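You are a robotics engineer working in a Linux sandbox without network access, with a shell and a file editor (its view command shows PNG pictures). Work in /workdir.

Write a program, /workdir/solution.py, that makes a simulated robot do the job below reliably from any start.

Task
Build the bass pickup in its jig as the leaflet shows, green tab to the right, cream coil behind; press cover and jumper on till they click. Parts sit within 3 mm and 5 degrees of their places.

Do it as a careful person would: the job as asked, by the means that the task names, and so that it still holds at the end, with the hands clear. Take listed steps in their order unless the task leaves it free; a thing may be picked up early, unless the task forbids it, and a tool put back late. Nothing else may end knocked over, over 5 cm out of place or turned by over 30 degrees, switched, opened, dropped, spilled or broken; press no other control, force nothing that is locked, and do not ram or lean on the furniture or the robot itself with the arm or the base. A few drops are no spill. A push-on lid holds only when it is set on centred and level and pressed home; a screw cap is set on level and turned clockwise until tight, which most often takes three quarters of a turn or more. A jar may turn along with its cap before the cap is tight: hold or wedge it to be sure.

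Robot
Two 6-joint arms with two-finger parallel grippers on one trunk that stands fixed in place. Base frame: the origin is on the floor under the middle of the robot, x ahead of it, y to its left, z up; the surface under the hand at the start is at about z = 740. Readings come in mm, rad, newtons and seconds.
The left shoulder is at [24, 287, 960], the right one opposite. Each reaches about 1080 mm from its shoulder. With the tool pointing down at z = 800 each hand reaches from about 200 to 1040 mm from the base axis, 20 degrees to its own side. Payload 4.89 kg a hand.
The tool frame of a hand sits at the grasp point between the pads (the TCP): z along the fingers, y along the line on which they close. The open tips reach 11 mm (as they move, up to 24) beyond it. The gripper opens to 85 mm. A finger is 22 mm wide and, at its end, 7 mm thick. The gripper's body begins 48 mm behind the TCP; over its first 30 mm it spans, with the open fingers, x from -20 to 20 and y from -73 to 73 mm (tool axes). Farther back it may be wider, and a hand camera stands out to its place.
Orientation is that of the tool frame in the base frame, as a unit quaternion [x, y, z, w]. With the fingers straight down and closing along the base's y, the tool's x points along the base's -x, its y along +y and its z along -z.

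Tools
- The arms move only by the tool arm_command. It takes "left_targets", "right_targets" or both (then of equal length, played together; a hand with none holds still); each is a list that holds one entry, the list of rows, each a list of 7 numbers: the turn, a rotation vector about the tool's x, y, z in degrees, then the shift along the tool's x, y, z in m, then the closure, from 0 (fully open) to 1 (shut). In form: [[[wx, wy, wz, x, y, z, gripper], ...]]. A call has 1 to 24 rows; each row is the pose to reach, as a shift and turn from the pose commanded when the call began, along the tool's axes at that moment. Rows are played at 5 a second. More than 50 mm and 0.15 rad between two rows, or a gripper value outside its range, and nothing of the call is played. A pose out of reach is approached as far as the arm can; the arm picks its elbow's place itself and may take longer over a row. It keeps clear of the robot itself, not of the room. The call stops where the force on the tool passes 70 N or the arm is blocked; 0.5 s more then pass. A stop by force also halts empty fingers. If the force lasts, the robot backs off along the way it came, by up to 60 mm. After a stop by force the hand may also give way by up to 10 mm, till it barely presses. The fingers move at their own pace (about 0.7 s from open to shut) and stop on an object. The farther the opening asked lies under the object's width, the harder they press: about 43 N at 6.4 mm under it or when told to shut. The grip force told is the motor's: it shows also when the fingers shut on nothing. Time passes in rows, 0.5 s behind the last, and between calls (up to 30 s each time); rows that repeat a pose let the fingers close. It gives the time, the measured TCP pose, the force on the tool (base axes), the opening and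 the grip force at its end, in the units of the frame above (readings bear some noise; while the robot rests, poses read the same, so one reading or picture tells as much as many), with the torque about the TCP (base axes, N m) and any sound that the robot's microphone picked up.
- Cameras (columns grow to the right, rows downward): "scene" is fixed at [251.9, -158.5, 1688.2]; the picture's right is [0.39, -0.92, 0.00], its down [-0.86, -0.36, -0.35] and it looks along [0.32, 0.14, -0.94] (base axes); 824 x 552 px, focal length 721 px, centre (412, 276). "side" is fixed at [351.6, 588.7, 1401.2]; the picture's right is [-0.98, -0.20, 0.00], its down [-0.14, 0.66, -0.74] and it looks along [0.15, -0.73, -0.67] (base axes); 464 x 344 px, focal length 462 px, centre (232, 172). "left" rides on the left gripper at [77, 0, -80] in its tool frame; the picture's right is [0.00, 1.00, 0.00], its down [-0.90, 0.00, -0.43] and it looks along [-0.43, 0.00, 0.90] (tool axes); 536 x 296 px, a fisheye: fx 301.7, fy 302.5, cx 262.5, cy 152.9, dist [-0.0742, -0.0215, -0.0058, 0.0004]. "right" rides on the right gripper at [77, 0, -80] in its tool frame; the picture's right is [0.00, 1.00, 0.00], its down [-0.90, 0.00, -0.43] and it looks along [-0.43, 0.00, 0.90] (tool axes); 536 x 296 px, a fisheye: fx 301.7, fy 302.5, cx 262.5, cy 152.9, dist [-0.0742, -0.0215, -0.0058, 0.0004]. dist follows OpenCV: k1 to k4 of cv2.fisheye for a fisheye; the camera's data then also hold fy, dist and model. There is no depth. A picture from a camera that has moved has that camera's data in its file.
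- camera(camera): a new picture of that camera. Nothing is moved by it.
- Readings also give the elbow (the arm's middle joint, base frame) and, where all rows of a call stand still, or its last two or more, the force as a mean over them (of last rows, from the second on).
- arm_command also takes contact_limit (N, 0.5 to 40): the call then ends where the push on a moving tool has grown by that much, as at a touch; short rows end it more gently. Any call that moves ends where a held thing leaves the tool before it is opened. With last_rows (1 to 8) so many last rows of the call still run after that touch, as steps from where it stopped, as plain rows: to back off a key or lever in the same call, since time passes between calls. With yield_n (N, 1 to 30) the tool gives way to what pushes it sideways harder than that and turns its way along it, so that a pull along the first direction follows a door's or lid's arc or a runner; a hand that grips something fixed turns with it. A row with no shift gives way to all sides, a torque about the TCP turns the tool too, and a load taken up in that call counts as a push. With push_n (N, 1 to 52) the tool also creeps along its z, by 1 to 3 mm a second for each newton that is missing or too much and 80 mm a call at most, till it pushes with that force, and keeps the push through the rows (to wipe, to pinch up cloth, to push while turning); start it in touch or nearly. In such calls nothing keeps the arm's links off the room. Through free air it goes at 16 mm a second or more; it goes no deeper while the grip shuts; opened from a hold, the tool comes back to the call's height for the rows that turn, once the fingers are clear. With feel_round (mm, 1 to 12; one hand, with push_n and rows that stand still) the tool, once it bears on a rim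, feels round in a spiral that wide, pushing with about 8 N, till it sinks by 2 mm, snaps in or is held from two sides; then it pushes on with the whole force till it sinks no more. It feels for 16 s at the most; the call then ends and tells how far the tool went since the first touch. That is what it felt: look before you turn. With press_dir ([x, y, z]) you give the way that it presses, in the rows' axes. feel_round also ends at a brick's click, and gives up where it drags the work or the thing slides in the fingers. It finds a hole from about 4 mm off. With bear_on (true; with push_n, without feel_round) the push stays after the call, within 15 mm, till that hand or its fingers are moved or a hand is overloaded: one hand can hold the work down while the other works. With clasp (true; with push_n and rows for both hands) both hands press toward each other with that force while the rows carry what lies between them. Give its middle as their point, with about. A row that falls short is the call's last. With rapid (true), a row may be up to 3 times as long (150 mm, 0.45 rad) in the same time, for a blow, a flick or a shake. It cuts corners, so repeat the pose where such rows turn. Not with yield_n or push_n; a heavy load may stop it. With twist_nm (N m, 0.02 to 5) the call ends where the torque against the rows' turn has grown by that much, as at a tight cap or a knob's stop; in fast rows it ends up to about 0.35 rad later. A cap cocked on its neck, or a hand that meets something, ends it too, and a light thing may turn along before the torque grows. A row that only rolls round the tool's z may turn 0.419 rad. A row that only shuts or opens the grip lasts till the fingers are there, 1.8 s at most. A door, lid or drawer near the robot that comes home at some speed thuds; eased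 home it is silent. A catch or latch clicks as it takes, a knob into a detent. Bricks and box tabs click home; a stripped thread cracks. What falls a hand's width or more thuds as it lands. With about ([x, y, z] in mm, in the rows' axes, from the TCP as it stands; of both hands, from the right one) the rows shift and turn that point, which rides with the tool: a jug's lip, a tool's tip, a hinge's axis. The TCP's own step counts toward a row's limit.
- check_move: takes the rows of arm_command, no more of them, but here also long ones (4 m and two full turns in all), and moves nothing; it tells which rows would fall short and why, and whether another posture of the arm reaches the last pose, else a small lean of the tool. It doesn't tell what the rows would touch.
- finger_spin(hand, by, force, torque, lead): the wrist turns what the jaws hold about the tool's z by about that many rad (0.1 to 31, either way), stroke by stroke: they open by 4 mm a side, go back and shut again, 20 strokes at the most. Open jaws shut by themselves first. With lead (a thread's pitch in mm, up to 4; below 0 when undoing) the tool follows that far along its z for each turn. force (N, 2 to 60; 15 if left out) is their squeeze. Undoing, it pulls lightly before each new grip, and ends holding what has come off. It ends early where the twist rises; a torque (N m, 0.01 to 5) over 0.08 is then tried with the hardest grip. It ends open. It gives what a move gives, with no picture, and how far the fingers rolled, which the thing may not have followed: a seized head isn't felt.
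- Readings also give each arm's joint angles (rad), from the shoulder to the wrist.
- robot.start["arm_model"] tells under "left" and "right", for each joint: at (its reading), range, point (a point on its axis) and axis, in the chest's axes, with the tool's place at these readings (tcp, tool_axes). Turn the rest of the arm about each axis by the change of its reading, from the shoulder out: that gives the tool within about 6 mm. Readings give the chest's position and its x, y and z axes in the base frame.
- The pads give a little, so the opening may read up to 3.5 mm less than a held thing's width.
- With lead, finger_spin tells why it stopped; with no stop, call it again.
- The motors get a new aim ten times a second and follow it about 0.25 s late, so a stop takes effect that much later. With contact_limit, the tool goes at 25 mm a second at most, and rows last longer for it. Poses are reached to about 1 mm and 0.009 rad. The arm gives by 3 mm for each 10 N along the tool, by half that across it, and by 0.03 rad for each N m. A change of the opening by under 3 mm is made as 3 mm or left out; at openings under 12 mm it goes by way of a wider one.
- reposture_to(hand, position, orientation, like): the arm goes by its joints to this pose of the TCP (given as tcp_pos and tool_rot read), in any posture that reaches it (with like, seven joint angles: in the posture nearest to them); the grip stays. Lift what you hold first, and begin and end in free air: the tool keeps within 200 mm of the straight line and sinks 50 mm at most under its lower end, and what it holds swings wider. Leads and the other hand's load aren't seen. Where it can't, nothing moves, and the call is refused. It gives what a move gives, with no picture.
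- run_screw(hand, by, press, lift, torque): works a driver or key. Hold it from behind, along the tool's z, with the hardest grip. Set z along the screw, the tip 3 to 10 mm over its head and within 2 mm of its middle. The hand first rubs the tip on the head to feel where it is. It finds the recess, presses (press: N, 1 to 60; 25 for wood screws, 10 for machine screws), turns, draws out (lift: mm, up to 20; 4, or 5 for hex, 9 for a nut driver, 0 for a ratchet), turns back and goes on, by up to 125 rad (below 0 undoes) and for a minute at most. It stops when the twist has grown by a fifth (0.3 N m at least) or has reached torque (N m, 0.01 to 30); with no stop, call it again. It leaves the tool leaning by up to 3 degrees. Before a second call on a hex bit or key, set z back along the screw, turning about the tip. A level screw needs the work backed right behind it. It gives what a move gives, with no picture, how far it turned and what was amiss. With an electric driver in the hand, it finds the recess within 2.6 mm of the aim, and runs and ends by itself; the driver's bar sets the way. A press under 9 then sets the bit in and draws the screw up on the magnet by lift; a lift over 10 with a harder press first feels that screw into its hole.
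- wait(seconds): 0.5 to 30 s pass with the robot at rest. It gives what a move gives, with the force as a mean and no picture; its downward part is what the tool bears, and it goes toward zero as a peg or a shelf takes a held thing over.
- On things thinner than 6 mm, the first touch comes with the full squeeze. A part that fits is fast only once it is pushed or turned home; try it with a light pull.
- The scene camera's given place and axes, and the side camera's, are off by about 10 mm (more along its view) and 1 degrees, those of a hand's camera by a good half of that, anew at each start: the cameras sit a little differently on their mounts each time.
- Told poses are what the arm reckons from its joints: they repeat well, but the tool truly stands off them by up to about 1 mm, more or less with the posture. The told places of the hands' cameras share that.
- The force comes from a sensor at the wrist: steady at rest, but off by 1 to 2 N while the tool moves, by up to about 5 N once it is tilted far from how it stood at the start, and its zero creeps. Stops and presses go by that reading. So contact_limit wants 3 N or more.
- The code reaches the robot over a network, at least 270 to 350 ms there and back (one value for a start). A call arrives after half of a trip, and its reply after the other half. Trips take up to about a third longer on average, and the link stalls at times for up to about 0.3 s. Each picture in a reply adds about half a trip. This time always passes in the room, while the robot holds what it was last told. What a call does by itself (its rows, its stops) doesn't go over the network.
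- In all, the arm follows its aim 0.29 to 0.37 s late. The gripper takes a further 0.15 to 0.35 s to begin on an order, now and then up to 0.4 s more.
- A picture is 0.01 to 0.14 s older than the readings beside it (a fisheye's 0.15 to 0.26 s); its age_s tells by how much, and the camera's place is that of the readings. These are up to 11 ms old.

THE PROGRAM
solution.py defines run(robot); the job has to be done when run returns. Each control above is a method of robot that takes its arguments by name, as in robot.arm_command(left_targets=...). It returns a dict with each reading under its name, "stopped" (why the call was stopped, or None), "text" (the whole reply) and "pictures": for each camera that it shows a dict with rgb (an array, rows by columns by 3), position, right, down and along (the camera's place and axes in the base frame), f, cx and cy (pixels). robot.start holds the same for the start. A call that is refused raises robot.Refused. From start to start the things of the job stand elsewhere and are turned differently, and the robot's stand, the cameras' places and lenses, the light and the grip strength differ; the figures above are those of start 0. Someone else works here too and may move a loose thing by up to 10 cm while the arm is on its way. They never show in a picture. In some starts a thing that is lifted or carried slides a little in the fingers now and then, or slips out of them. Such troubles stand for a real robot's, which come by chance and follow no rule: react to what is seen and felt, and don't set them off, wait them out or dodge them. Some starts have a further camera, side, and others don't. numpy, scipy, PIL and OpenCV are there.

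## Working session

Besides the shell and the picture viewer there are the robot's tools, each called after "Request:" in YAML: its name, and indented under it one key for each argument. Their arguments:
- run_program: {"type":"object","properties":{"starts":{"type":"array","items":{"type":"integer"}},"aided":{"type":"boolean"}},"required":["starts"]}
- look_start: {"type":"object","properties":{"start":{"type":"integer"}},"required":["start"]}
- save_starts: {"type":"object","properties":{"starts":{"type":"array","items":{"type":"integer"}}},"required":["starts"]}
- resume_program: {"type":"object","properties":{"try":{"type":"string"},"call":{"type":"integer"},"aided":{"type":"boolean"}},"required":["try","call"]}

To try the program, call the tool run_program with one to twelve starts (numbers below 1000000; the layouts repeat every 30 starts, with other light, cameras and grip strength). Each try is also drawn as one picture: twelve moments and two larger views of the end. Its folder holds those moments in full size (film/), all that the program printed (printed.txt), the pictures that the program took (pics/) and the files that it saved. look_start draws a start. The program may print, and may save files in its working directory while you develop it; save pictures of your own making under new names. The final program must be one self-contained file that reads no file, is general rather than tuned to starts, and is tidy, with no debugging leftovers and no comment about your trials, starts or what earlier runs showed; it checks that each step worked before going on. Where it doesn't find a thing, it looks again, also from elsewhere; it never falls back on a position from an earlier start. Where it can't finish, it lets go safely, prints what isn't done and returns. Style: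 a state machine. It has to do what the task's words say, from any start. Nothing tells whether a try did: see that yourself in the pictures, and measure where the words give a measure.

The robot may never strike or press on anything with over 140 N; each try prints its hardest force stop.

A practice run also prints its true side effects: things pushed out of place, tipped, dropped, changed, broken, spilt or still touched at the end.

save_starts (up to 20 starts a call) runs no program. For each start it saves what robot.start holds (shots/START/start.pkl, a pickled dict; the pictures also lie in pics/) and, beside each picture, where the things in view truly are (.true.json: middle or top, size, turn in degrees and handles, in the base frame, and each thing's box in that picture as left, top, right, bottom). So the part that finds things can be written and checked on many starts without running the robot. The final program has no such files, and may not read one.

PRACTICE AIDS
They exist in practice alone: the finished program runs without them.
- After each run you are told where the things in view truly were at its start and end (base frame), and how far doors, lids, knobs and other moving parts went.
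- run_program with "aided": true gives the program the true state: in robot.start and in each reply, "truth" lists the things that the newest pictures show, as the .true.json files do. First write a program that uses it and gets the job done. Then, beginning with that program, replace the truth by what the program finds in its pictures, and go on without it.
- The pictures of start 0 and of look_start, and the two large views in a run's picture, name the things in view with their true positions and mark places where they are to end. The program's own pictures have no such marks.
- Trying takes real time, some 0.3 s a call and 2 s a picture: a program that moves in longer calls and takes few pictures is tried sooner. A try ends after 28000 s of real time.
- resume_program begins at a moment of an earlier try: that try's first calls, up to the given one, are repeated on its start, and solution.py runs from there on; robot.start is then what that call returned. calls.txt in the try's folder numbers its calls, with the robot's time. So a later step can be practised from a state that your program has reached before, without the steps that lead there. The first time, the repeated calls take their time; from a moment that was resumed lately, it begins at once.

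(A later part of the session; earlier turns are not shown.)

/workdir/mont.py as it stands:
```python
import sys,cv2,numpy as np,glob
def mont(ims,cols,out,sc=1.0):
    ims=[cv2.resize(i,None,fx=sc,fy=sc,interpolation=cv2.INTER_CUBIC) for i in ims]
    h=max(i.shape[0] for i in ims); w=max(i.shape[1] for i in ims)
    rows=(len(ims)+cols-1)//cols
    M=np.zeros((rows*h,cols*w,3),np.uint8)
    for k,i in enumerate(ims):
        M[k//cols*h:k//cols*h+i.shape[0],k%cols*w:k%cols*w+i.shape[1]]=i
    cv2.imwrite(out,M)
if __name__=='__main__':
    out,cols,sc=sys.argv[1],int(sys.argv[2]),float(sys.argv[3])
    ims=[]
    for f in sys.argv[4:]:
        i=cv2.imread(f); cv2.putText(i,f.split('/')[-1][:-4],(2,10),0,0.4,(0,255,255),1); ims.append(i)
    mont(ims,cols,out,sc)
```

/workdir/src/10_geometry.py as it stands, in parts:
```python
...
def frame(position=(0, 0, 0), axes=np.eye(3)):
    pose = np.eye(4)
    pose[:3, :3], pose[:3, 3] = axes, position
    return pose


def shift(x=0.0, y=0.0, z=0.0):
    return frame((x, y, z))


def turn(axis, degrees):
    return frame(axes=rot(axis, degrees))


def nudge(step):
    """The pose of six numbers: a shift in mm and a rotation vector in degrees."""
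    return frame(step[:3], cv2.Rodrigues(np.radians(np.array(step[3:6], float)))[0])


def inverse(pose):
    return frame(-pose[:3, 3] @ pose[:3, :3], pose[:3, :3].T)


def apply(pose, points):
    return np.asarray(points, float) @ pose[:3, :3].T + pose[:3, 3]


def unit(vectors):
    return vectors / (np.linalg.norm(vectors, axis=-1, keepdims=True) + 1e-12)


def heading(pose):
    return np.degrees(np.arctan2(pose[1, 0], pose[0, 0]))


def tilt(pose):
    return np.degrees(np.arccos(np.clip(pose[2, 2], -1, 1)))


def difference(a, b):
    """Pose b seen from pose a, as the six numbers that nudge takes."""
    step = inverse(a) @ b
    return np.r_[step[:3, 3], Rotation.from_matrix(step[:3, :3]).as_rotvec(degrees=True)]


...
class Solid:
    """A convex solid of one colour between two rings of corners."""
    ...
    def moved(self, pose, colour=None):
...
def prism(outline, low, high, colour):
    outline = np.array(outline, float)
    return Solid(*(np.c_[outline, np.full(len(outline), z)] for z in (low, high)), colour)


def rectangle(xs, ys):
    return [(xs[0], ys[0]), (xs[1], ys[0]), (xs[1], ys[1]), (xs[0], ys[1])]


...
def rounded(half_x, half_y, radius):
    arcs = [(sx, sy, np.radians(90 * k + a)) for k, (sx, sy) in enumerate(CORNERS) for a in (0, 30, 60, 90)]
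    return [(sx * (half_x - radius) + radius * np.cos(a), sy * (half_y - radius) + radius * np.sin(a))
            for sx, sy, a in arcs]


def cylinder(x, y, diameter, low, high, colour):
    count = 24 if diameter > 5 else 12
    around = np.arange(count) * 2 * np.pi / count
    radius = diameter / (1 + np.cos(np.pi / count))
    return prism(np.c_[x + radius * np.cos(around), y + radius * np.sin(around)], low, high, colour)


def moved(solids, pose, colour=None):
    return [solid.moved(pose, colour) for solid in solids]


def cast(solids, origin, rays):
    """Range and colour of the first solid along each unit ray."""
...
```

```bash
cd /workdir; cat > src/20_models.py <<'E'
# ---------------------------------------------------------------- the kit
# Each part has its origin under its middle, x along its length and z up. The jig's origin lies on
# its board between the corner stops, with x toward the green tab (right) and y toward the back.

BOARD_HEIGHT = 12.0
PIN_X, ROW_Y = 41.5, 11.0
POLE_XS = (-28.5, -9.5, 9.5, 28.5)
PLATE_TOP, COIL_SEAT, COIL_HEIGHT, POLE_LENGTH = 4.0, 9.0, 12.0, 22.0


def corner_stop(sx, sy, a=(33.5, 55.5, 25.6, 30.6, 27.6, 7.0, 13.0)):
    x0, x1, y0, y1, y2, h, y3 = a
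    def leg(low, high):
        return Solid(*([(sx * x, sy * y, z) for x, y in rectangle(*extent)]
                       for extent, z in ((low, 0), (high, h))), RED)
    return [leg(((x0, x1), (y0, y1)), ((x0, x1), (y2, y1))),
            leg(((y0 + 25, x1), (y3, y0 + 1)), ((y2 + 25, x1), (y3, y0 + 1)))]


def holes(rows, height, pole_size, pin_size):
    sizes = [(x, pole_size) for x in POLE_XS] + [(x, pin_size) for x in (-PIN_X, PIN_X)]
    return [cylinder(x, y, size, height - 0.1, height + 0.03, HOLE) for x, size in sizes for y in rows]


def coil(colour):
    return ([prism(rounded(46, 10.5, 6), z, z + 1.5, colour) for z in (0, 10.5)]
            + [prism(rounded(44.5, 9.7, 6), 1.5, 10.5, COPPER)] + holes([0], COIL_HEIGHT, 9.7, 3.6))


JIG = ([solid for corner in CORNERS for solid in corner_stop(*corner)]
       + [cylinder(72 * sx, 36 * sy, 7, 0, 1, STEEL) for sx, sy in CORNERS])
PLATE = ([box((-50, 50), (-25, 25), (0, PLATE_TOP), BRASS), box((50, 70), (-11, 11), (0, 2), GREEN)]
         + [box((36 * sx, 48 * sx), (6.5 * sy, 22.5 * sy), (PLATE_TOP, COIL_SEAT), BLACK) for sx, sy in CORNERS]
         + [box((42.5 * sx, 48 * sx), (-7, 7), (PLATE_TOP, COIL_SEAT), BLACK) for sx in (-1, 1)]
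         + [cylinder(PIN_X * sx, ROW_Y * sy, 3, COIL_SEAT, 25, HIDDEN) for sx, sy in CORNERS])
MAGNET = [box((-42, 42), (-6, 6), (0, 5), BLACK)]
POLE = [cylinder(0, 0, 9, 0, POLE_LENGTH - 0.6, HIDDEN), cylinder(0, 0, 8.4, POLE_LENGTH - 0.6, POLE_LENGTH, STEEL)]
COVER = [prism(rounded(50, 25, 3), 0, 20, BLACK)] + holes((-ROW_Y, ROW_Y), 20, 10.4, 4)
JUMPER = [box((-6, 6), (-7.5, 7.5), (0, 16), RED)]


E
cat > src/30_vision.py <<'E'
# ---------------------------------------------------------------- pictures

# Middle and spread of each colour as log brightness, log red/green and log green/blue.
PALETTE = {
    WOOD: ((4.75, 0.27, 0.35), (0.45, 0.06, 0.07)),
    RED: ((4.30, 0.85, 0.08), (0.50, 0.22, 0.14)),
    GREEN: ((4.50, -0.42, 0.27), (0.40, 0.16, 0.12)),
    BRASS: ((5.10, 0.11, 0.42), (0.35, 0.05, 0.09)),
    BLACK: ((3.90, 0.05, 0.03), (0.50, 0.06, 0.07)),
    STEEL: ((5.10, 0.04, 0.03), (0.35, 0.05, 0.06)),
    CREAM: ((5.30, 0.07, 0.20), (0.18, 0.04, 0.05)),
    COPPER: ((3.90, 0.75, 0.55), (0.40, 0.22, 0.20)),
    SLATE: ((4.50, -0.06, -0.07), (0.40, 0.04, 0.05)),
}


def tones(rgb):
    logs = np.log(rgb + 12.0)
    return np.stack([logs.mean(-1), logs[..., 0] - logs[..., 1], logs[..., 1] - logs[..., 2]], -1)


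class View:
    """One picture of a hand camera, with the camera's place."""

    def __init__(self, picture, mount=np.zeros(6)):
        u, _, vt = np.linalg.svd(np.array([picture[name] for name in ("right", "down", "along")]).T)
        self.told = frame(picture["position"], u @ vt)
        self.remount(mount)
        self.focal = np.array([picture["f"], picture["fy"]])
        self.centre = np.array([picture["cx"], picture["cy"]])
        self.distortion = np.r_[picture["dist"][::-1], 1.0]
        self.rgb = cv2.GaussianBlur(picture["rgb"].astype(np.float32), (0, 0), 0.7)
        self.size = np.array(self.rgb.shape[1::-1])
        self.tones = tones(self.rgb)
        self.tones -= self._wood_tone() - np.float32(PALETTE[WOOD][0])
        self.colours = self._classify()

    def remount(self, mount):
        self.pose = self.told @ nudge(mount)
        self.origin = self.pose[:3, 3]
        return self

    def _wood_tone(self):
        """The bench's tone in this picture, which tells the exposure and the colour cast."""
        samples, middle = self.tones[::4, ::4].reshape(-1, 3), np.float32(PALETTE[WOOD][0])
        for reach in (0.17, 0.12, 0.08, 0.06):
            wooden = (np.linalg.norm(samples[:, 1:] - middle[1:], axis=1) < reach) & (samples[:, 0] > 4)
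            if wooden.sum() > 200:
                middle = np.median(samples[wooden], axis=0)
        return middle

    def _classify(self):
        shares = np.zeros(self.rgb.shape[:2] + (HIDDEN + 1,), np.float32)
        for colour, (middle, spread) in PALETTE.items():
            miss = (((self.tones - np.float32(middle)) / np.float32(spread)) ** 2).sum(-1)
            shares[..., colour] = (1 + miss / 8) ** -5.5 / np.prod(spread)
        return shares / shares.sum(-1, keepdims=True)

    def project(self, points):
        local = (points - self.origin) @ self.pose[:3, :3]
        aside = np.hypot(local[..., 0], local[..., 1]) + 1e-9
        off_axis = np.arctan2(aside, local[..., 2])
        scale = off_axis * np.polyval(self.distortion, np.minimum(off_axis, 1.2) ** 2) / aside
        return local[..., :2] * scale[..., None] * self.focal + self.centre

    def rays(self, pixels):
        flat = (np.asarray(pixels, float) - self.centre) / self.focal
        radius = off_axis = np.linalg.norm(flat, axis=-1, keepdims=True)
        for _ in range(10):
            off_axis = radius / np.polyval(self.distortion, np.minimum(off_axis, 1.2) ** 2)
        return np.concatenate([unit(flat) * np.sin(off_axis), np.cos(off_axis)], -1) @ self.pose[:3, :3].T

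    def on_level(self, pixels, height):
        rays = self.rays(pixels)
        return self.origin + rays * (height - self.origin[2]) / np.minimum(rays[..., 2:], -0.05)

    def shows(self, pixels, margin=2):
        inside = ((pixels > margin) & (pixels < self.size - 1 - margin)).all(-1)
        return inside & (np.linalg.norm((pixels - self.centre) / self.focal, axis=-1) < 0.87)

    def blobs(self, share, smallest):
        """Middle pixel and area of each patch in which the share is above a half."""
        count, _, stats, middles = cv2.connectedComponentsWithStats((share > 0.5).astype(np.uint8))
        return [(middles[k], stats[k, 4]) for k in range(1, count) if stats[k, 4] >= smallest]


def sample(image, pixels):
    pixels = pixels.astype(np.float32)
    return cv2.remap(image, pixels[..., 0], pixels[..., 1], cv2.INTER_CUBIC, borderMode=cv2.BORDER_REPLICATE)


class Edges:
    """The colour edges that a model should show in a view, and the picture's edges near each."""

    def __init__(self, view, model, pose, reach, others=()):
        self.view = view
        solids = moved(model, pose)
        self._predict(solids, solids + list(others))
        self.points = apply(inverse(pose), self.points)
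        self.offsets, self.strengths = np.zeros((2, len(self.points), 3))
        if len(self.points):
            self._search(reach)

    def _predict(self, solids, scene):
        view = self.view
        points = np.vstack([solid.points for solid in solids if solid.colour != HIDDEN])
        tangents = np.vstack([solid.tangents for solid in solids if solid.colour != HIDDEN])
        sight = points - view.origin
        ranges = np.linalg.norm(sight, axis=1)
        across = np.cross(unit(sight), tangents)
        keep = view.shows(view.project(points), 4) & (np.linalg.norm(across, axis=1) > 0.3)
        keep[keep] = cast(scene, view.origin, unit(sight[keep]))[0] > ranges[keep] - 0.6
        points, sight, across, tangents = points[keep], sight[keep], unit(across[keep]), tangents[keep]
        sides = [cast(scene, view.origin, unit(sight + k * across))[1] for k in (-0.1, 0.1, -0.8, 0.8)]
        keep = (sides[0] != sides[1]) & (np.array(sides) != HIDDEN).all(0)
        keep &= ((sides[0] == sides[2]) | (sides[2] != sides[1])) & ((sides[1] == sides[3]) | (sides[3] != sides[0]))
        self.points, self.before, self.after = points[keep], sides[0][keep], sides[1][keep]
        self.pixels = view.project(self.points)
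        self.normals = unit(view.project(self.points + 0.1 * tangents[keep]) - self.pixels)[:, ::-1] * (1, -1)
        sense = ((view.project(self.points + 0.1 * across[keep]) - self.pixels) * self.normals).sum(1)
        self.normals *= np.sign(sense)[:, None]

    def _search(self, reach):
        view, rows = self.view, np.arange(len(self.points))[:, None]
        steps = np.arange(-reach - 2, reach + 2.1, 0.5)
        lines = self.pixels[:, None] + self.normals[:, None] * steps[:, None]
        rgb = sample(view.rgb, lines)
        change = rgb[:, 5:-3] - rgb[:, 3:-5]
        slope = np.hypot(change.mean(-1), 2.5 * change.std(-1))
        level = (rgb[:, 8:] + rgb[:, :-8]).mean(-1) / 2 + 30
        nearest = np.clip(np.round(lines), 0, view.size - 1).astype(int)
        shares = [view.colours[nearest[..., 1], nearest[..., 0], side[:, None]] for side in (self.before, self.after)]
        lead = shares[0] - shares[1]
        darker = 3 * (rgb[:, :-8] - rgb[:, 8:]).mean(-1) / level
        darker *= ((self.after == HOLE) * 1.0 - (self.before == HOLE))[:, None]
        belief = np.clip(1.5 * np.maximum(lead[:, :-8] - lead[:, 8:], darker), 0, 1)
        score = belief * np.clip(slope / level / 0.08, 0, 1) * view.shows(lines[:, 4:-4])
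        left, middle, right = slope[:, :-2], slope[:, 1:-1], slope[:, 2:]
        score = score[:, 1:-1] * ((middle > left) & (middle >= right))
        places = steps[5:-5] + 0.25 * (right - left) / np.maximum(2 * middle - left - right, 1e-6)
        best = np.argsort(-score, axis=1)[:, :3]
        self.strengths = score[rows, best]
        self.offsets = np.where(self.strengths > 0, places[rows, best], 0)

    def displacement(self, pose):
        return ((self.view.project(apply(pose, self.points)) - self.pixels) * self.normals).sum(1)


def align(edges, displacements, spreads, start, reach):
    """The numbers, near zero within their spreads, that best lay the predicted edges on the seen ones.

    Also gives how well each edge point is matched, from 0 to 1.
    """
    offsets, strengths = (np.vstack([getattr(e, name) for e in edges]) for name in ("offsets", "strengths"))
    rows, numbers, prior = np.arange(len(offsets)), np.array(start, float), np.diag(np.asarray(spreads, float) ** -2)
    now = displacements(numbers)
    slopes = np.stack([(displacements(numbers + step) - now) / 0.01 for step in 0.01 * np.eye(len(numbers))], 1)
    for width in np.geomspace(max(reach / 2, 1), 0.8, 12):
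        misses = offsets - (now + slopes @ (numbers - start))[:, None]
        weights = strengths / (1 + (misses / width) ** 2) ** 2
        best = weights.argmax(1)
        weighted = slopes.T * weights[rows, best] / width ** 2
        numbers += np.linalg.solve(weighted @ slopes + prior, weighted @ misses[rows, best] - prior @ numbers)
    return numbers, (strengths * np.exp(-(misses / 1.5) ** 2)).max(1)


def fit(model, guess, views, spreads, reach=8, others=None):
    """The model's pose that best explains the views, and the share of its edges that is seen there.

    spreads tell how far it may be from the guess along and about its own axes (mm, degrees).
    """
    numbers, match = np.zeros(6), 0.0
    for span in (reach, min(reach, 5), 3):
        pose = guess @ nudge(numbers)
        edges = [Edges(view, model, pose, span, others(view) if others else ()) for view in views]
        if sum(len(e.points) for e in edges) < 8:
            return guess, 0.0
        numbers, matched = align(
            edges, lambda n: np.concatenate([e.displacement(guess @ nudge(n)) for e in edges]), spreads, numbers, span)
        match = matched.mean()
    return guess @ nudge(numbers), match


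E
cat > lib.py <<'E'
import glob,pickle,sys,time,json
for _f in sorted(glob.glob('/workdir/src/*.py')): exec(compile(open(_f).read(),_f,'exec'))
np.set_printoptions(suppress=True,precision=2,linewidth=170)
from mont import mont
COL={ANY:(0,0,0),WOOD:(120,90,60),RED:(255,0,0),GREEN:(0,255,0),BRASS:(255,220,0),BLACK:(20,20,20),STEEL:(0,255,255),CREAM:(255,200,220),COPPER:(255,110,0),SLATE:(60,60,255),WHITE:(255,255,255),HOLE:(0,0,0),HIDDEN:(0,0,0)}
def classim(v): return (v.colours@np.array([COL[k] for k in range(HIDDEN+1)],np.float32)).astype(np.uint8)
def draw(v,model,pose,sc=4,others=(),pad=12,crop=True,im=None):
    e=Edges(v,model,pose,3,others)
    base=(255*(np.clip(v.rgb,0,255)/255)**0.75).astype(np.uint8)
    if im is None: im=cv2.resize(base,None,fx=sc,fy=sc,interpolation=cv2.INTER_CUBIC)
    m=(e.strengths*np.exp(-(e.offsets/1.5)**2)).max(1) if len(e.points) else []
    for p,w in zip(e.pixels,m):
        q=((p+0.5)*sc-0.5).round().astype(int); im[q[1]:q[1]+2,q[0]:q[0]+2]=(0,255,0) if w>0.4 else (255,0,255)
    if crop:
        px=v.project(np.vstack([s.points for s in moved(model,pose)]))
        a=np.clip(px.min(0)-pad,0,v.size-20).astype(int)*sc; b=np.clip(px.max(0)+pad,20,v.size).astype(int)*sc
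        im=im[a[1]:b[1],a[0]:b[0]]
    return im
def save(ims,cols,out,sc=1): mont([i[...,::-1] if i.ndim==3 else np.dstack([i]*3) for i in ims],cols,out,sc)
def P(T): return np.r_[T[:3,3],heading(T),tilt(T)]
E
cat > t1.py <<'E'
from lib import *
D=pickle.load(open('runs/005_start12/data.pkl','rb')); cal=np.load('cal12r.npy')
def V(tag): return [View(d[1],cal) for d in D if d[0]==tag]
def shape_fit(make,a0,pose,views,sig,psig=(2,2,2,2,1,1),cam=False):
    a=np.array(a0,float); pose=pose.copy()
    for it in range(4):
        model=make(a); E=[Edges(v,model,pose,3) for v in views]
        # derivative of each edge point by shape number
        base=np.vstack([s.points for s in model]); from scipy.spatial import cKDTree
        ders=[]
        for k in range(len(a)):
            b=a.copy(); b[k]+=1e-4; q=np.vstack([s.points for s in make(b)])
            if q.shape!=base.shape: b[k]-=2e-4; q=2*base-np.vstack([s.points for s in make(b)])
            ders.append((q-base)/1e-4)
        ders=np.array(ders); tr=cKDTree(base); idx=[tr.query(e.points)[1] for e in E]
        def disp(n):
            out=[]
            for e,i in zip(E,idx):
                if cam: e.view.remount(cal+n[-6:])
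                X=e.points+np.tensordot(n[6:6+len(a)],ders[:,i],1)
                out.append(((e.view.project(apply(pose@nudge(n),X))-e.pixels)*e.normals).sum(1))
            return np.concatenate(out)
        sp=np.r_[psig,sig,[1,1,1,.3,.3,.3] if cam else []]
        n,m=align(E,disp,sp,np.zeros(len(sp)),3)
        pose=pose@nudge(n); a+=n[6:6+len(a)]
        if cam:
            cal[:]+=n[-6:]
            for v in views: v.remount(cal)
    print(P(pose),a,m.mean(),cal if cam else '')
    return pose,a
if __name__=='__main__':
  t=time.time(); J=V('jig'); print(time.time()-t)
  mk=lambda a:[s for c in CORNERS for s in corner_stop(*c,a[:7])]+[cylinder(a[7]*sx,a[8]*sy,a[9],0,a[10],STEEL) for sx,sy in CORNERS]
  pj,a=shape_fit(mk,[33.5,55.5,25.6,30.6,27.6,7.0,13.0,72,36,7,1],frame([584.9,9.4,752],rot('z',-90.2)),J,[1]*11,cam=True)
  save([draw(J[k],mk(a),pj,3) for k in (1,5,6,2)],2,'v/a.png')
  np.save('cal12r2.npy',cal)
  Pl=V('plate')
  def mk2(a):
    return ([box((-a[0], a[0]), (-a[1], a[1]), (0, a[2]), BRASS), box((a[0], a[3]), (-a[4], a[4]), (0, a[5]), GREEN)]
         + [box((a[6] * sx, a[7] * sx), (a[8] * sy, a[9] * sy), (a[2], a[10]), BLACK) for sx, sy in CORNERS]
         + [box((a[11] * sx, a[7] * sx), (-7, 7), (a[2], a[12]), BLACK) for sx in (-1, 1)]
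         + [cylinder(PIN_X * sx, ROW_Y * sy, 3, COIL_SEAT, 25, HIDDEN) for sx, sy in CORNERS])
  t=time.time();p,m=fit(PLATE,frame([557,197,751],rot('z',-90)),Pl,(3,3,3,3,3,3));print(P(p),m,time.time()-t)
  p,a=shape_fit(mk2,[50,25,4,70,11,2,36,48,6.5,22.5,9,42.5,9],p,Pl,[1]*13)
  save([draw(Pl[k],mk2(a),p,3) for k in (0,2,5,8)],2,'v/b.png')
E
python3 t1.py; python3 mont.py v/c.png 1 1 v/a.png v/b.png
```

```text
0.86374831199646
[585.12   9.26 753.24 -89.91   0.09] [33.99 55.97 25.34 31.   26.61  4.51 13.   71.95 35.98  6.15  0.12] 0.7893983606302298 [-0.07 -2.21 19.34  0.16  0.14  0.24]
[557.03 197.15 749.09 -89.82   1.95] 0.6313684466301365 0.22162795066833496
[557.2  197.2  751.84 -89.94   0.05] [49.56 24.38  1.31 69.91 10.93  0.83 36.04 47.49  6.44 22.3   6.12 42.55  6.27] 0.8411848810305481 
```

View /workdir/v/c.png

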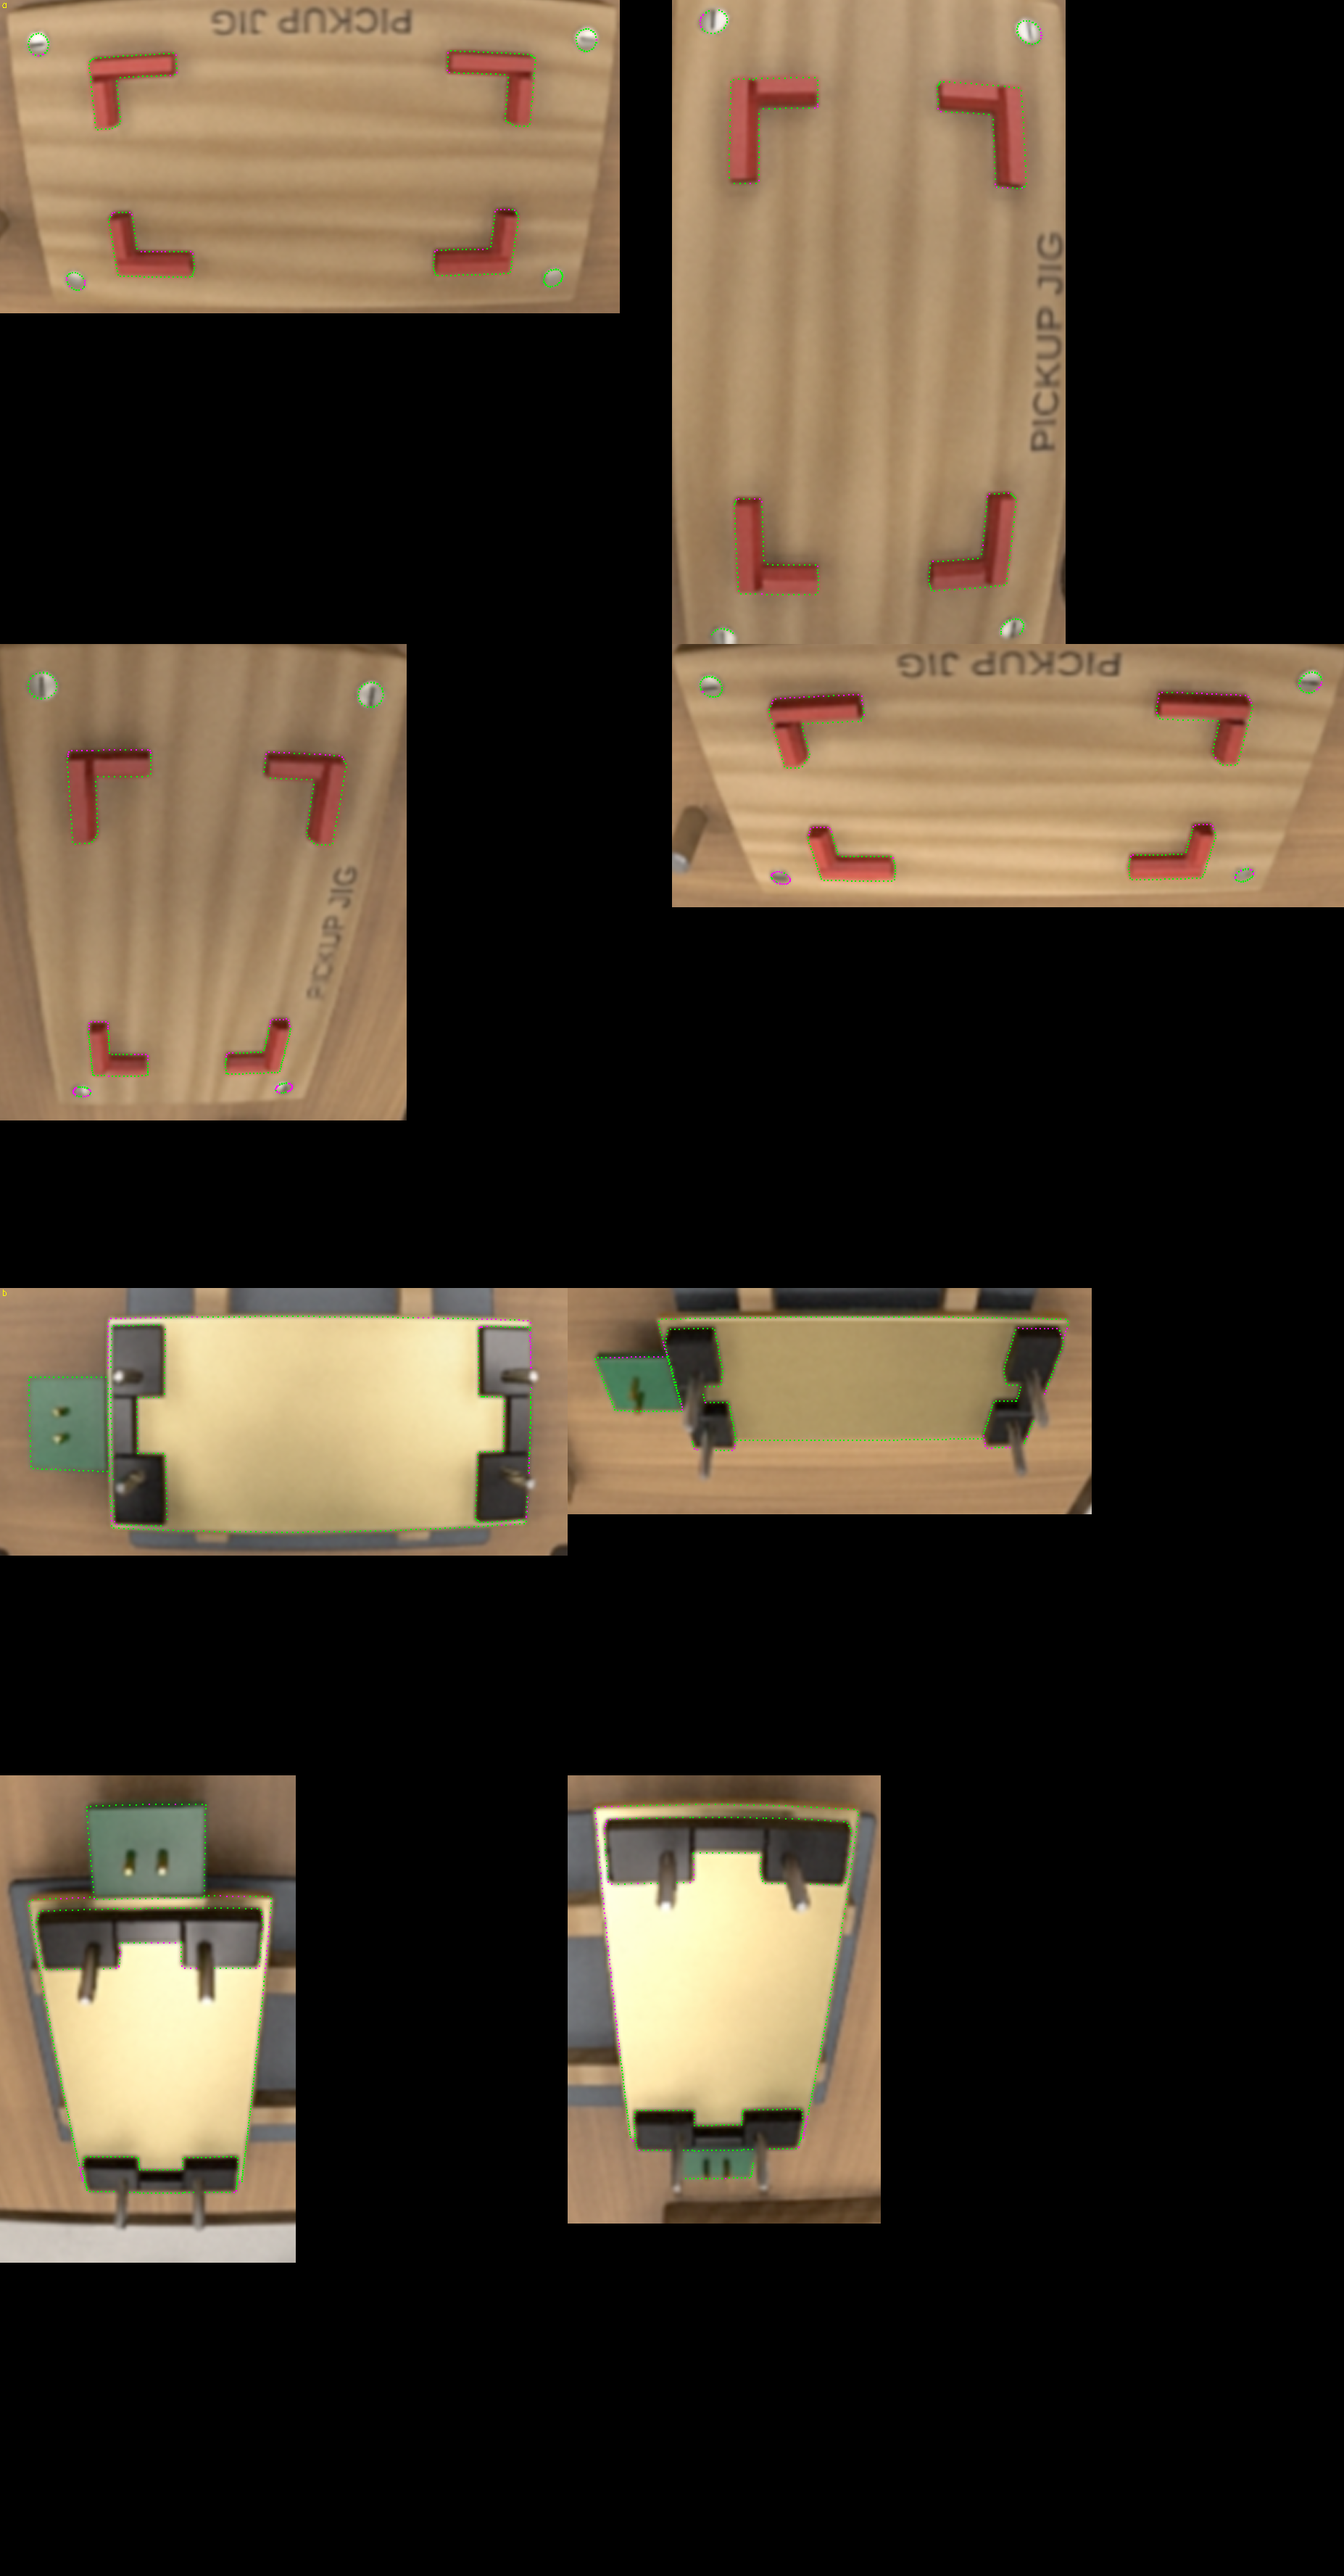

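```bash
cd /workdir; python3 - <<'E'
from lib import *
D=pickle.load(open('runs/005_start12/data.pkl','rb'))
M=[inverse(frame(d[2],d[3]))@View(d[1]).told for d in D]
x=np.array([difference(M[0],m) for m in M]); print(x.std(0),x.mean(0)); print(M[0].round(4))
print(np.array([difference(View(D[-1][1]).told,View(d[1]).told) for d in D[-8:]]))
for s in (0,1,2,3,4,5):
  d=pickle.load(open(f'shots/{s}/start.pkl','rb'))
  for h in ('left','right'):
    m=inverse(frame(d[h+'_tcp_pos'],Rotation.from_quat(d[h+'_tool_rot']).as_matrix()))@View(d['pictures'][h]).told
    print(s,h,difference(M[0],m))
E
tail -30 runs/005_start12/calls.txt | head -12
```

```text
[0.33 0.38 0.21 0.04 0.05 0.05] [-0.03 -0.47 -0.1   0.11 -0.03 -0.11]
[[ -0.    -0.9   -0.43  76.3 ]
 [  1.    -0.     0.    -0.17]
 [ -0.    -0.43   0.9  -79.09]
 [  0.     0.     0.     1.  ]]
[[ 1.8  -0.18 -0.08 -0.19 -0.6   0.15]
 [ 1.8   0.05 -0.08 -0.2  -0.6   0.14]
 [ 1.2  -0.17  0.37  0.02 -0.19  0.33]
 [ 0.   -0.19 -0.53  0.01  0.03 -0.11]
 [ 1.   -0.58  0.06 -0.11 -0.35 -0.15]
 [ 1.5  -0.18 -0.08 -0.1  -0.35 -0.17]
 [ 0.2  -0.23 -0.22 -0.07 -0.01 -0.  ]
 [ 0.    0.    0.    0.    0.    0.  ]]
0 left [ 0.17 -0.2  -1.82 -0.    0.04 -0.18]
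0 right [-0.03 -0.21  0.67  0.06  0.03 -0.18]
1 left [ 0.57 -0.16 -1.75  0.14 -0.01 -0.07]
1 right [-0.03 -0.44 -0.    0.09  0.02 -0.1 ]
2 left [ 0.17  0.33 -1.62  0.19 -0.09 -0.13]
2 right [ 0.51 -1.12 -0.21  0.17 -0.08 -0.16]
3 left [-0.04 -0.07 -1.48  0.18 -0.01 -0.08]
3 right [ 0.67 -0.54 -0.49  0.17 -0.06 -0.17]
4 left [-0.07 -0.11 -1.39  0.12  0.05 -0.07]
4 right [ 0.67 -0.76 -0.04  0.14  0.12 -0.09]
5 left [ 0.07  0.42 -1.8   0.11  0.04 -0.18]
5 right [ 0.73 -0.83 -0.02  0.12  0.01 -0.2 ]
121 192.8 s arm_command
122 194.9 s arm_command
123 196.2 s arm_command
124 197.7 s arm_command
125 198.1 s camera
126 200.5 s arm_command
127 202.1 s arm_command
128 203.7 s arm_command
129 205.9 s arm_command
130 207.1 s arm_command
131 208.8 s arm_command
132 209.1 s camera
```

```bash
cd /workdir; cat src/00* src/10* > solution.py; cat >> solution.py <<'E'
np.set_printoptions(suppress=True,precision=2,linewidth=170)
def run(robot):
    side='right'
    def pose(r): return frame(r[side+'_tcp_pos'],Rotation.from_quat(r[side+'_tool_rot']).as_matrix())
    aim=pose(robot.start)
    DOWN=np.diag([-1.,1,-1])
    def go(T,hold=0,step=45,tag='',**kw):
        nonlocal aim
        d=difference(aim,T); n=max(1,int(np.ceil(max(np.linalg.norm(d[:3])/step,np.linalg.norm(d[3:])/8))))
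        rows=[[*(d[3:]*k/n),*(d[:3]*k/n/1000),0.8] for k in range(1,n+1)]; rows+=[rows[-1]]*hold
        r=robot.arm_command(right_targets=[[[float(x) for x in q] for q in rows]],**kw); aim=T
        print(tag,n,hold,difference(T,pose(r)),r['stopped'] or '')
        return r
    T=frame([520,-150,900],DOWN)
    go(T,tag='first'); go(T,tag='same'); go(T,hold=3,tag='same')
    for k in range(3):
        go(shift(100,100,0)@T,tag='far'); go(aim,tag=' same'); go(T,tag='back'); go(T,tag=' same')
    T=frame([585,10,830],rot('z',90)@DOWN)
    go(shift(0,0,50)@T,tag='rot'); go(T,tag='down');go(T,tag=' same')
    for d in (0.2,0.2,0.2,-0.2,-0.2,-0.2,0.5,0.5,-1):
        go(shift(d,0,0)@aim,tag=f'x{d}')
    for d in (0.2,0.2,0.2,-0.2,-0.2,-0.2):
        go(aim@turn('x',d),tag=f'rx{d}')
    for k in range(3):
        go(shift(0,0,-30)@T,step=5,tag='slowdown',contact_limit=4); go(T,tag='up')
    for k in range(3):
        go(shift(0,0,-30)@T,step=10,tag='down'); go(T,tag='up')
E
```

```text
(no output)
```

Request:
run_program:
  starts: [12]

```text
start 12: the program ran to its end; ended at 66 s after 45 calls; force stops 0; side effects: none; picture: runs/006_start12/film.png
truly, at the start (base frame, mm): brass base plate middle [557.0, 188.0, 763.0], turned -90.0 degrees; bar magnet middle [491.0, 196.0, 753.0], turned -90.0 degrees; cream wound coil middle [640.0, -179.0, 746.0], turned -90.0 degrees; black wound coil middle [553.0, -167.0, 746.0], turned -82.0 degrees; steel pole piece middle [422.0, -263.0, 751.0], turned -36.0 degrees; steel pole piece middle [398.0, 208.0, 751.0], turned 68.0 degrees; steel pole piece middle [470.0, -164.0, 751.0], turned -10.0 degrees; steel pole piece middle [508.0, 13.0, 751.0], turned 131.0 degrees; steel pole piece middle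 [601.0, -201.0, 751.0], turned -149.0 degrees; steel pole piece middle [607.0, -93.0, 751.0], turned 80.0 degrees; steel pole piece middle [466.0, 51.0, 751.0], turned -103.0 degrees; steel pole piece middle [678.0, -239.0, 751.0], turned -59.0 degrees; black pickup cover middle [486.0, -72.0, 750.0], turned -95.0 degrees; red jumper middle [490.0, -232.0, 746.0], turned -151.0 degrees; tuner plate middle [623.0, -431.0, 746.0], turned -92.0 degrees; tuner plate middle [623.0, -342.0, 746.0], turned -85.0 degrees
truly, at the end (base frame, mm): brass base plate middle [557.0, 188.0, 763.0], turned -90.0 degrees; bar magnet middle [491.0, 196.0, 753.0], turned -90.0 degrees; cream wound coil middle [640.0, -179.0, 746.0], turned -90.0 degrees; black wound coil middle [553.0, -167.0, 746.0], turned -82.0 degrees; steel pole piece middle [422.0, -263.0, 751.0], turned -36.0 degrees; steel pole piece middle [398.0, 208.0, 751.0], turned 68.0 degrees; steel pole piece middle [470.0, -164.0, 751.0], turned -10.0 degrees; steel pole piece middle [508.0, 13.0, 751.0], turned 131.0 degrees; steel pole piece middle [601.0, -201.0, 751.0], turned -149.0 degrees; steel pole piece middle [607.0, -93.0, 751.0], turned 80.0 degrees; steel pole piece middle [466.0, 51.0, 751.0], turned -103.0 degrees; steel pole piece middle [678.0, -239.0, 751.0], turned -59.0 degrees; black pickup cover middle [486.0, -72.0, 750.0], turned -95.0 degrees; red jumper middle [490.0, -232.0, 746.0], turned -151.0 degrees; pickup leaflet middle [776.0, 39.0, 873.0], turned -92.0 degrees; blue wax stick middle [507.0, 367.0, 771.0], turned -90.0 degrees
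first 8 0 [0.6  0.1  0.3  0.11 0.   0.11] 
same 1 0 [ 0.2  -0.3   0.2  -0.11  0.11  0.  ] 
same 1 3 [ 0.2  -0.3   0.2  -0.11  0.11  0.  ] 
far 4 0 [ 0.1   0.7  -0.2   0.11  0.23  0.  ] 
 same 1 0 [-0.1   0.5  -0.2  -0.11  0.11  0.  ] 
back 4 0 [ 0.9   0.1  -0.1  -0.23  0.    0.11] 
 same 1 0 [ 0.6   0.5  -0.1  -0.11  0.11  0.11] 
far 4 0 [-0.3   0.8   0.1   0.11  0.23  0.  ] 
 same 1 0 [-0.2   0.3  -0.2  -0.11  0.11  0.  ] 
back 4 0 [ 0.2   0.4   0.1  -0.23  0.    0.11] 
 same 1 0 [ 0.1   0.6   0.   -0.11  0.11  0.  ] 
far 4 0 [ 0.2   0.5  -0.4   0.11  0.23  0.  ] 
 same 1 0 [ 0.3   0.   -0.6  -0.11  0.11  0.  ] 
back 4 0 [ 0.1  -0.3  -0.5  -0.23  0.    0.11] 
 same 1 0 [-0.2   0.1  -0.4  -0.11  0.11  0.11] 
rot 12 0 [ 0.1  -0.2  -0.2  -0.24 -0.08 -0.16] 
down 2 0 [-0.2  -0.4  -0.3  -0.32 -0.16 -0.08] 
 same 1 0 [-0.2  -0.3  -0.2  -0.16 -0.16 -0.08] 
x0.2 1 0 [-0.2  -0.1  -0.2  -0.16 -0.16 -0.08] 
x0.2 1 0 [-0.2   0.1  -0.2  -0.16 -0.16 -0.08] 
x0.2 1 0 [-0.2   0.3  -0.2  -0.16 -0.16 -0.08] 
x-0.2 1 0 [-0.2   0.1  -0.2  -0.16 -0.16 -0.08] 
x-0.2 1 0 [-0.2  -0.1  -0.2  -0.16 -0.16 -0.08] 
x-0.2 1 0 [-0.2  -0.3  -0.2  -0.16 -0.16 -0.08] 
x0.5 1 0 [-0.2   0.2  -0.2  -0.16 -0.16 -0.08] 
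x0.5 1 0 [ 0.2  -0.1  -0.4  -0.16 -0.16 -0.08] 
x-1 1 0 [-0.1  -0.2  -0.1  -0.16 -0.16 -0.08] 
rx0.2 1 0 [-0.1  -0.1  -0.1   0.12 -0.16 -0.16] 
rx0.2 1 0 [-0.1  -0.1  -0.1  -0.08 -0.16 -0.16] 
rx0.2 1 0 [-0.1  -0.1  -0.1  -0.28 -0.16 -0.16] 
rx-0.2 1 0 [-0.1  -0.1  -0.1  -0.08 -0.16 -0.16] 
rx-0.2 1 0 [-0.1  -0.1  -0.1   0.12 -0.16 -0.16] 
rx-0.2 1 0 [-0.1  -0.1  -0.1   0.32 -0.16 -0.16] 
slowdown 6 0 [-0.2  -0.1  -0.5   0.32 -0.16 -0.16] 
up 1 0 [ 0.1   0.2  -0.5   0.32 -0.16 -0.16] 
slowdown 6 0 [-0.2   0.3  -0.3   0.32 -0.16 -0.16] 
up 1 0 [-0.1   0.4  -0.2   0.32 -0.16 -0.16] 
slowdown 6 0 [ 0.    0.6  -0.2   0.32 -0.16 -0.16] 
up 1 0 [ 0.    0.4  -0.2   0.32 -0.16 -0.16] 
down 3 0 [-0.1   0.2  -0.6   0.24 -0.08 -0.16] 
up 1 0 [-0.1  -0.1  -0.7   0.24 -0.08 -0.16] 
down 3 0 [ 0.1  -0.1  -0.1   0.08 -0.08 -0.16] 
up 1 0 [ 0.1  -0.2   0.    0.24 -0.08 -0.16] 
down 3 0 [ 0.1  -0.1  -0.4   0.08 -0.08 -0.16] 
up 1 0 [-0.2   0.1  -0.4   0.24 -0.08 -0.16]
```

```bash
cd /workdir; cat $(ls -d runs/*start12 | tail -1)/printed.txt | head -30
```

```text
first 8 0 [0.6  0.1  0.3  0.11 0.   0.11] 
same 1 0 [ 0.2  -0.3   0.2  -0.11  0.11  0.  ] 
same 1 3 [ 0.2  -0.3   0.2  -0.11  0.11  0.  ] 
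far 4 0 [ 0.1   0.7  -0.2   0.11  0.23  0.  ] 
 same 1 0 [-0.1   0.5  -0.2  -0.11  0.11  0.  ] 
back 4 0 [ 0.9   0.1  -0.1  -0.23  0.    0.11] 
 same 1 0 [ 0.6   0.5  -0.1  -0.11  0.11  0.11] 
far 4 0 [-0.3   0.8   0.1   0.11  0.23  0.  ] 
 same 1 0 [-0.2   0.3  -0.2  -0.11  0.11  0.  ] 
back 4 0 [ 0.2   0.4   0.1  -0.23  0.    0.11] 
 same 1 0 [ 0.1   0.6   0.   -0.11  0.11  0.  ] 
far 4 0 [ 0.2   0.5  -0.4   0.11  0.23  0.  ] 
 same 1 0 [ 0.3   0.   -0.6  -0.11  0.11  0.  ] 
back 4 0 [ 0.1  -0.3  -0.5  -0.23  0.    0.11] 
 same 1 0 [-0.2   0.1  -0.4  -0.11  0.11  0.11] 
rot 12 0 [ 0.1  -0.2  -0.2  -0.24 -0.08 -0.16] 
down 2 0 [-0.2  -0.4  -0.3  -0.32 -0.16 -0.08] 
 same 1 0 [-0.2  -0.3  -0.2  -0.16 -0.16 -0.08] 
x0.2 1 0 [-0.2  -0.1  -0.2  -0.16 -0.16 -0.08] 
x0.2 1 0 [-0.2   0.1  -0.2  -0.16 -0.16 -0.08] 
x0.2 1 0 [-0.2   0.3  -0.2  -0.16 -0.16 -0.08] 
x-0.2 1 0 [-0.2   0.1  -0.2  -0.16 -0.16 -0.08] 
x-0.2 1 0 [-0.2  -0.1  -0.2  -0.16 -0.16 -0.08] 
x-0.2 1 0 [-0.2  -0.3  -0.2  -0.16 -0.16 -0.08] 
x0.5 1 0 [-0.2   0.2  -0.2  -0.16 -0.16 -0.08] 
x0.5 1 0 [ 0.2  -0.1  -0.4  -0.16 -0.16 -0.08] 
x-1 1 0 [-0.1  -0.2  -0.1  -0.16 -0.16 -0.08] 
rx0.2 1 0 [-0.1  -0.1  -0.1   0.12 -0.16 -0.16] 
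rx0.2 1 0 [-0.1  -0.1  -0.1  -0.08 -0.16 -0.16] 
rx0.2 1 0 [-0.1  -0.1  -0.1  -0.28 -0.16 -0.16] 
```

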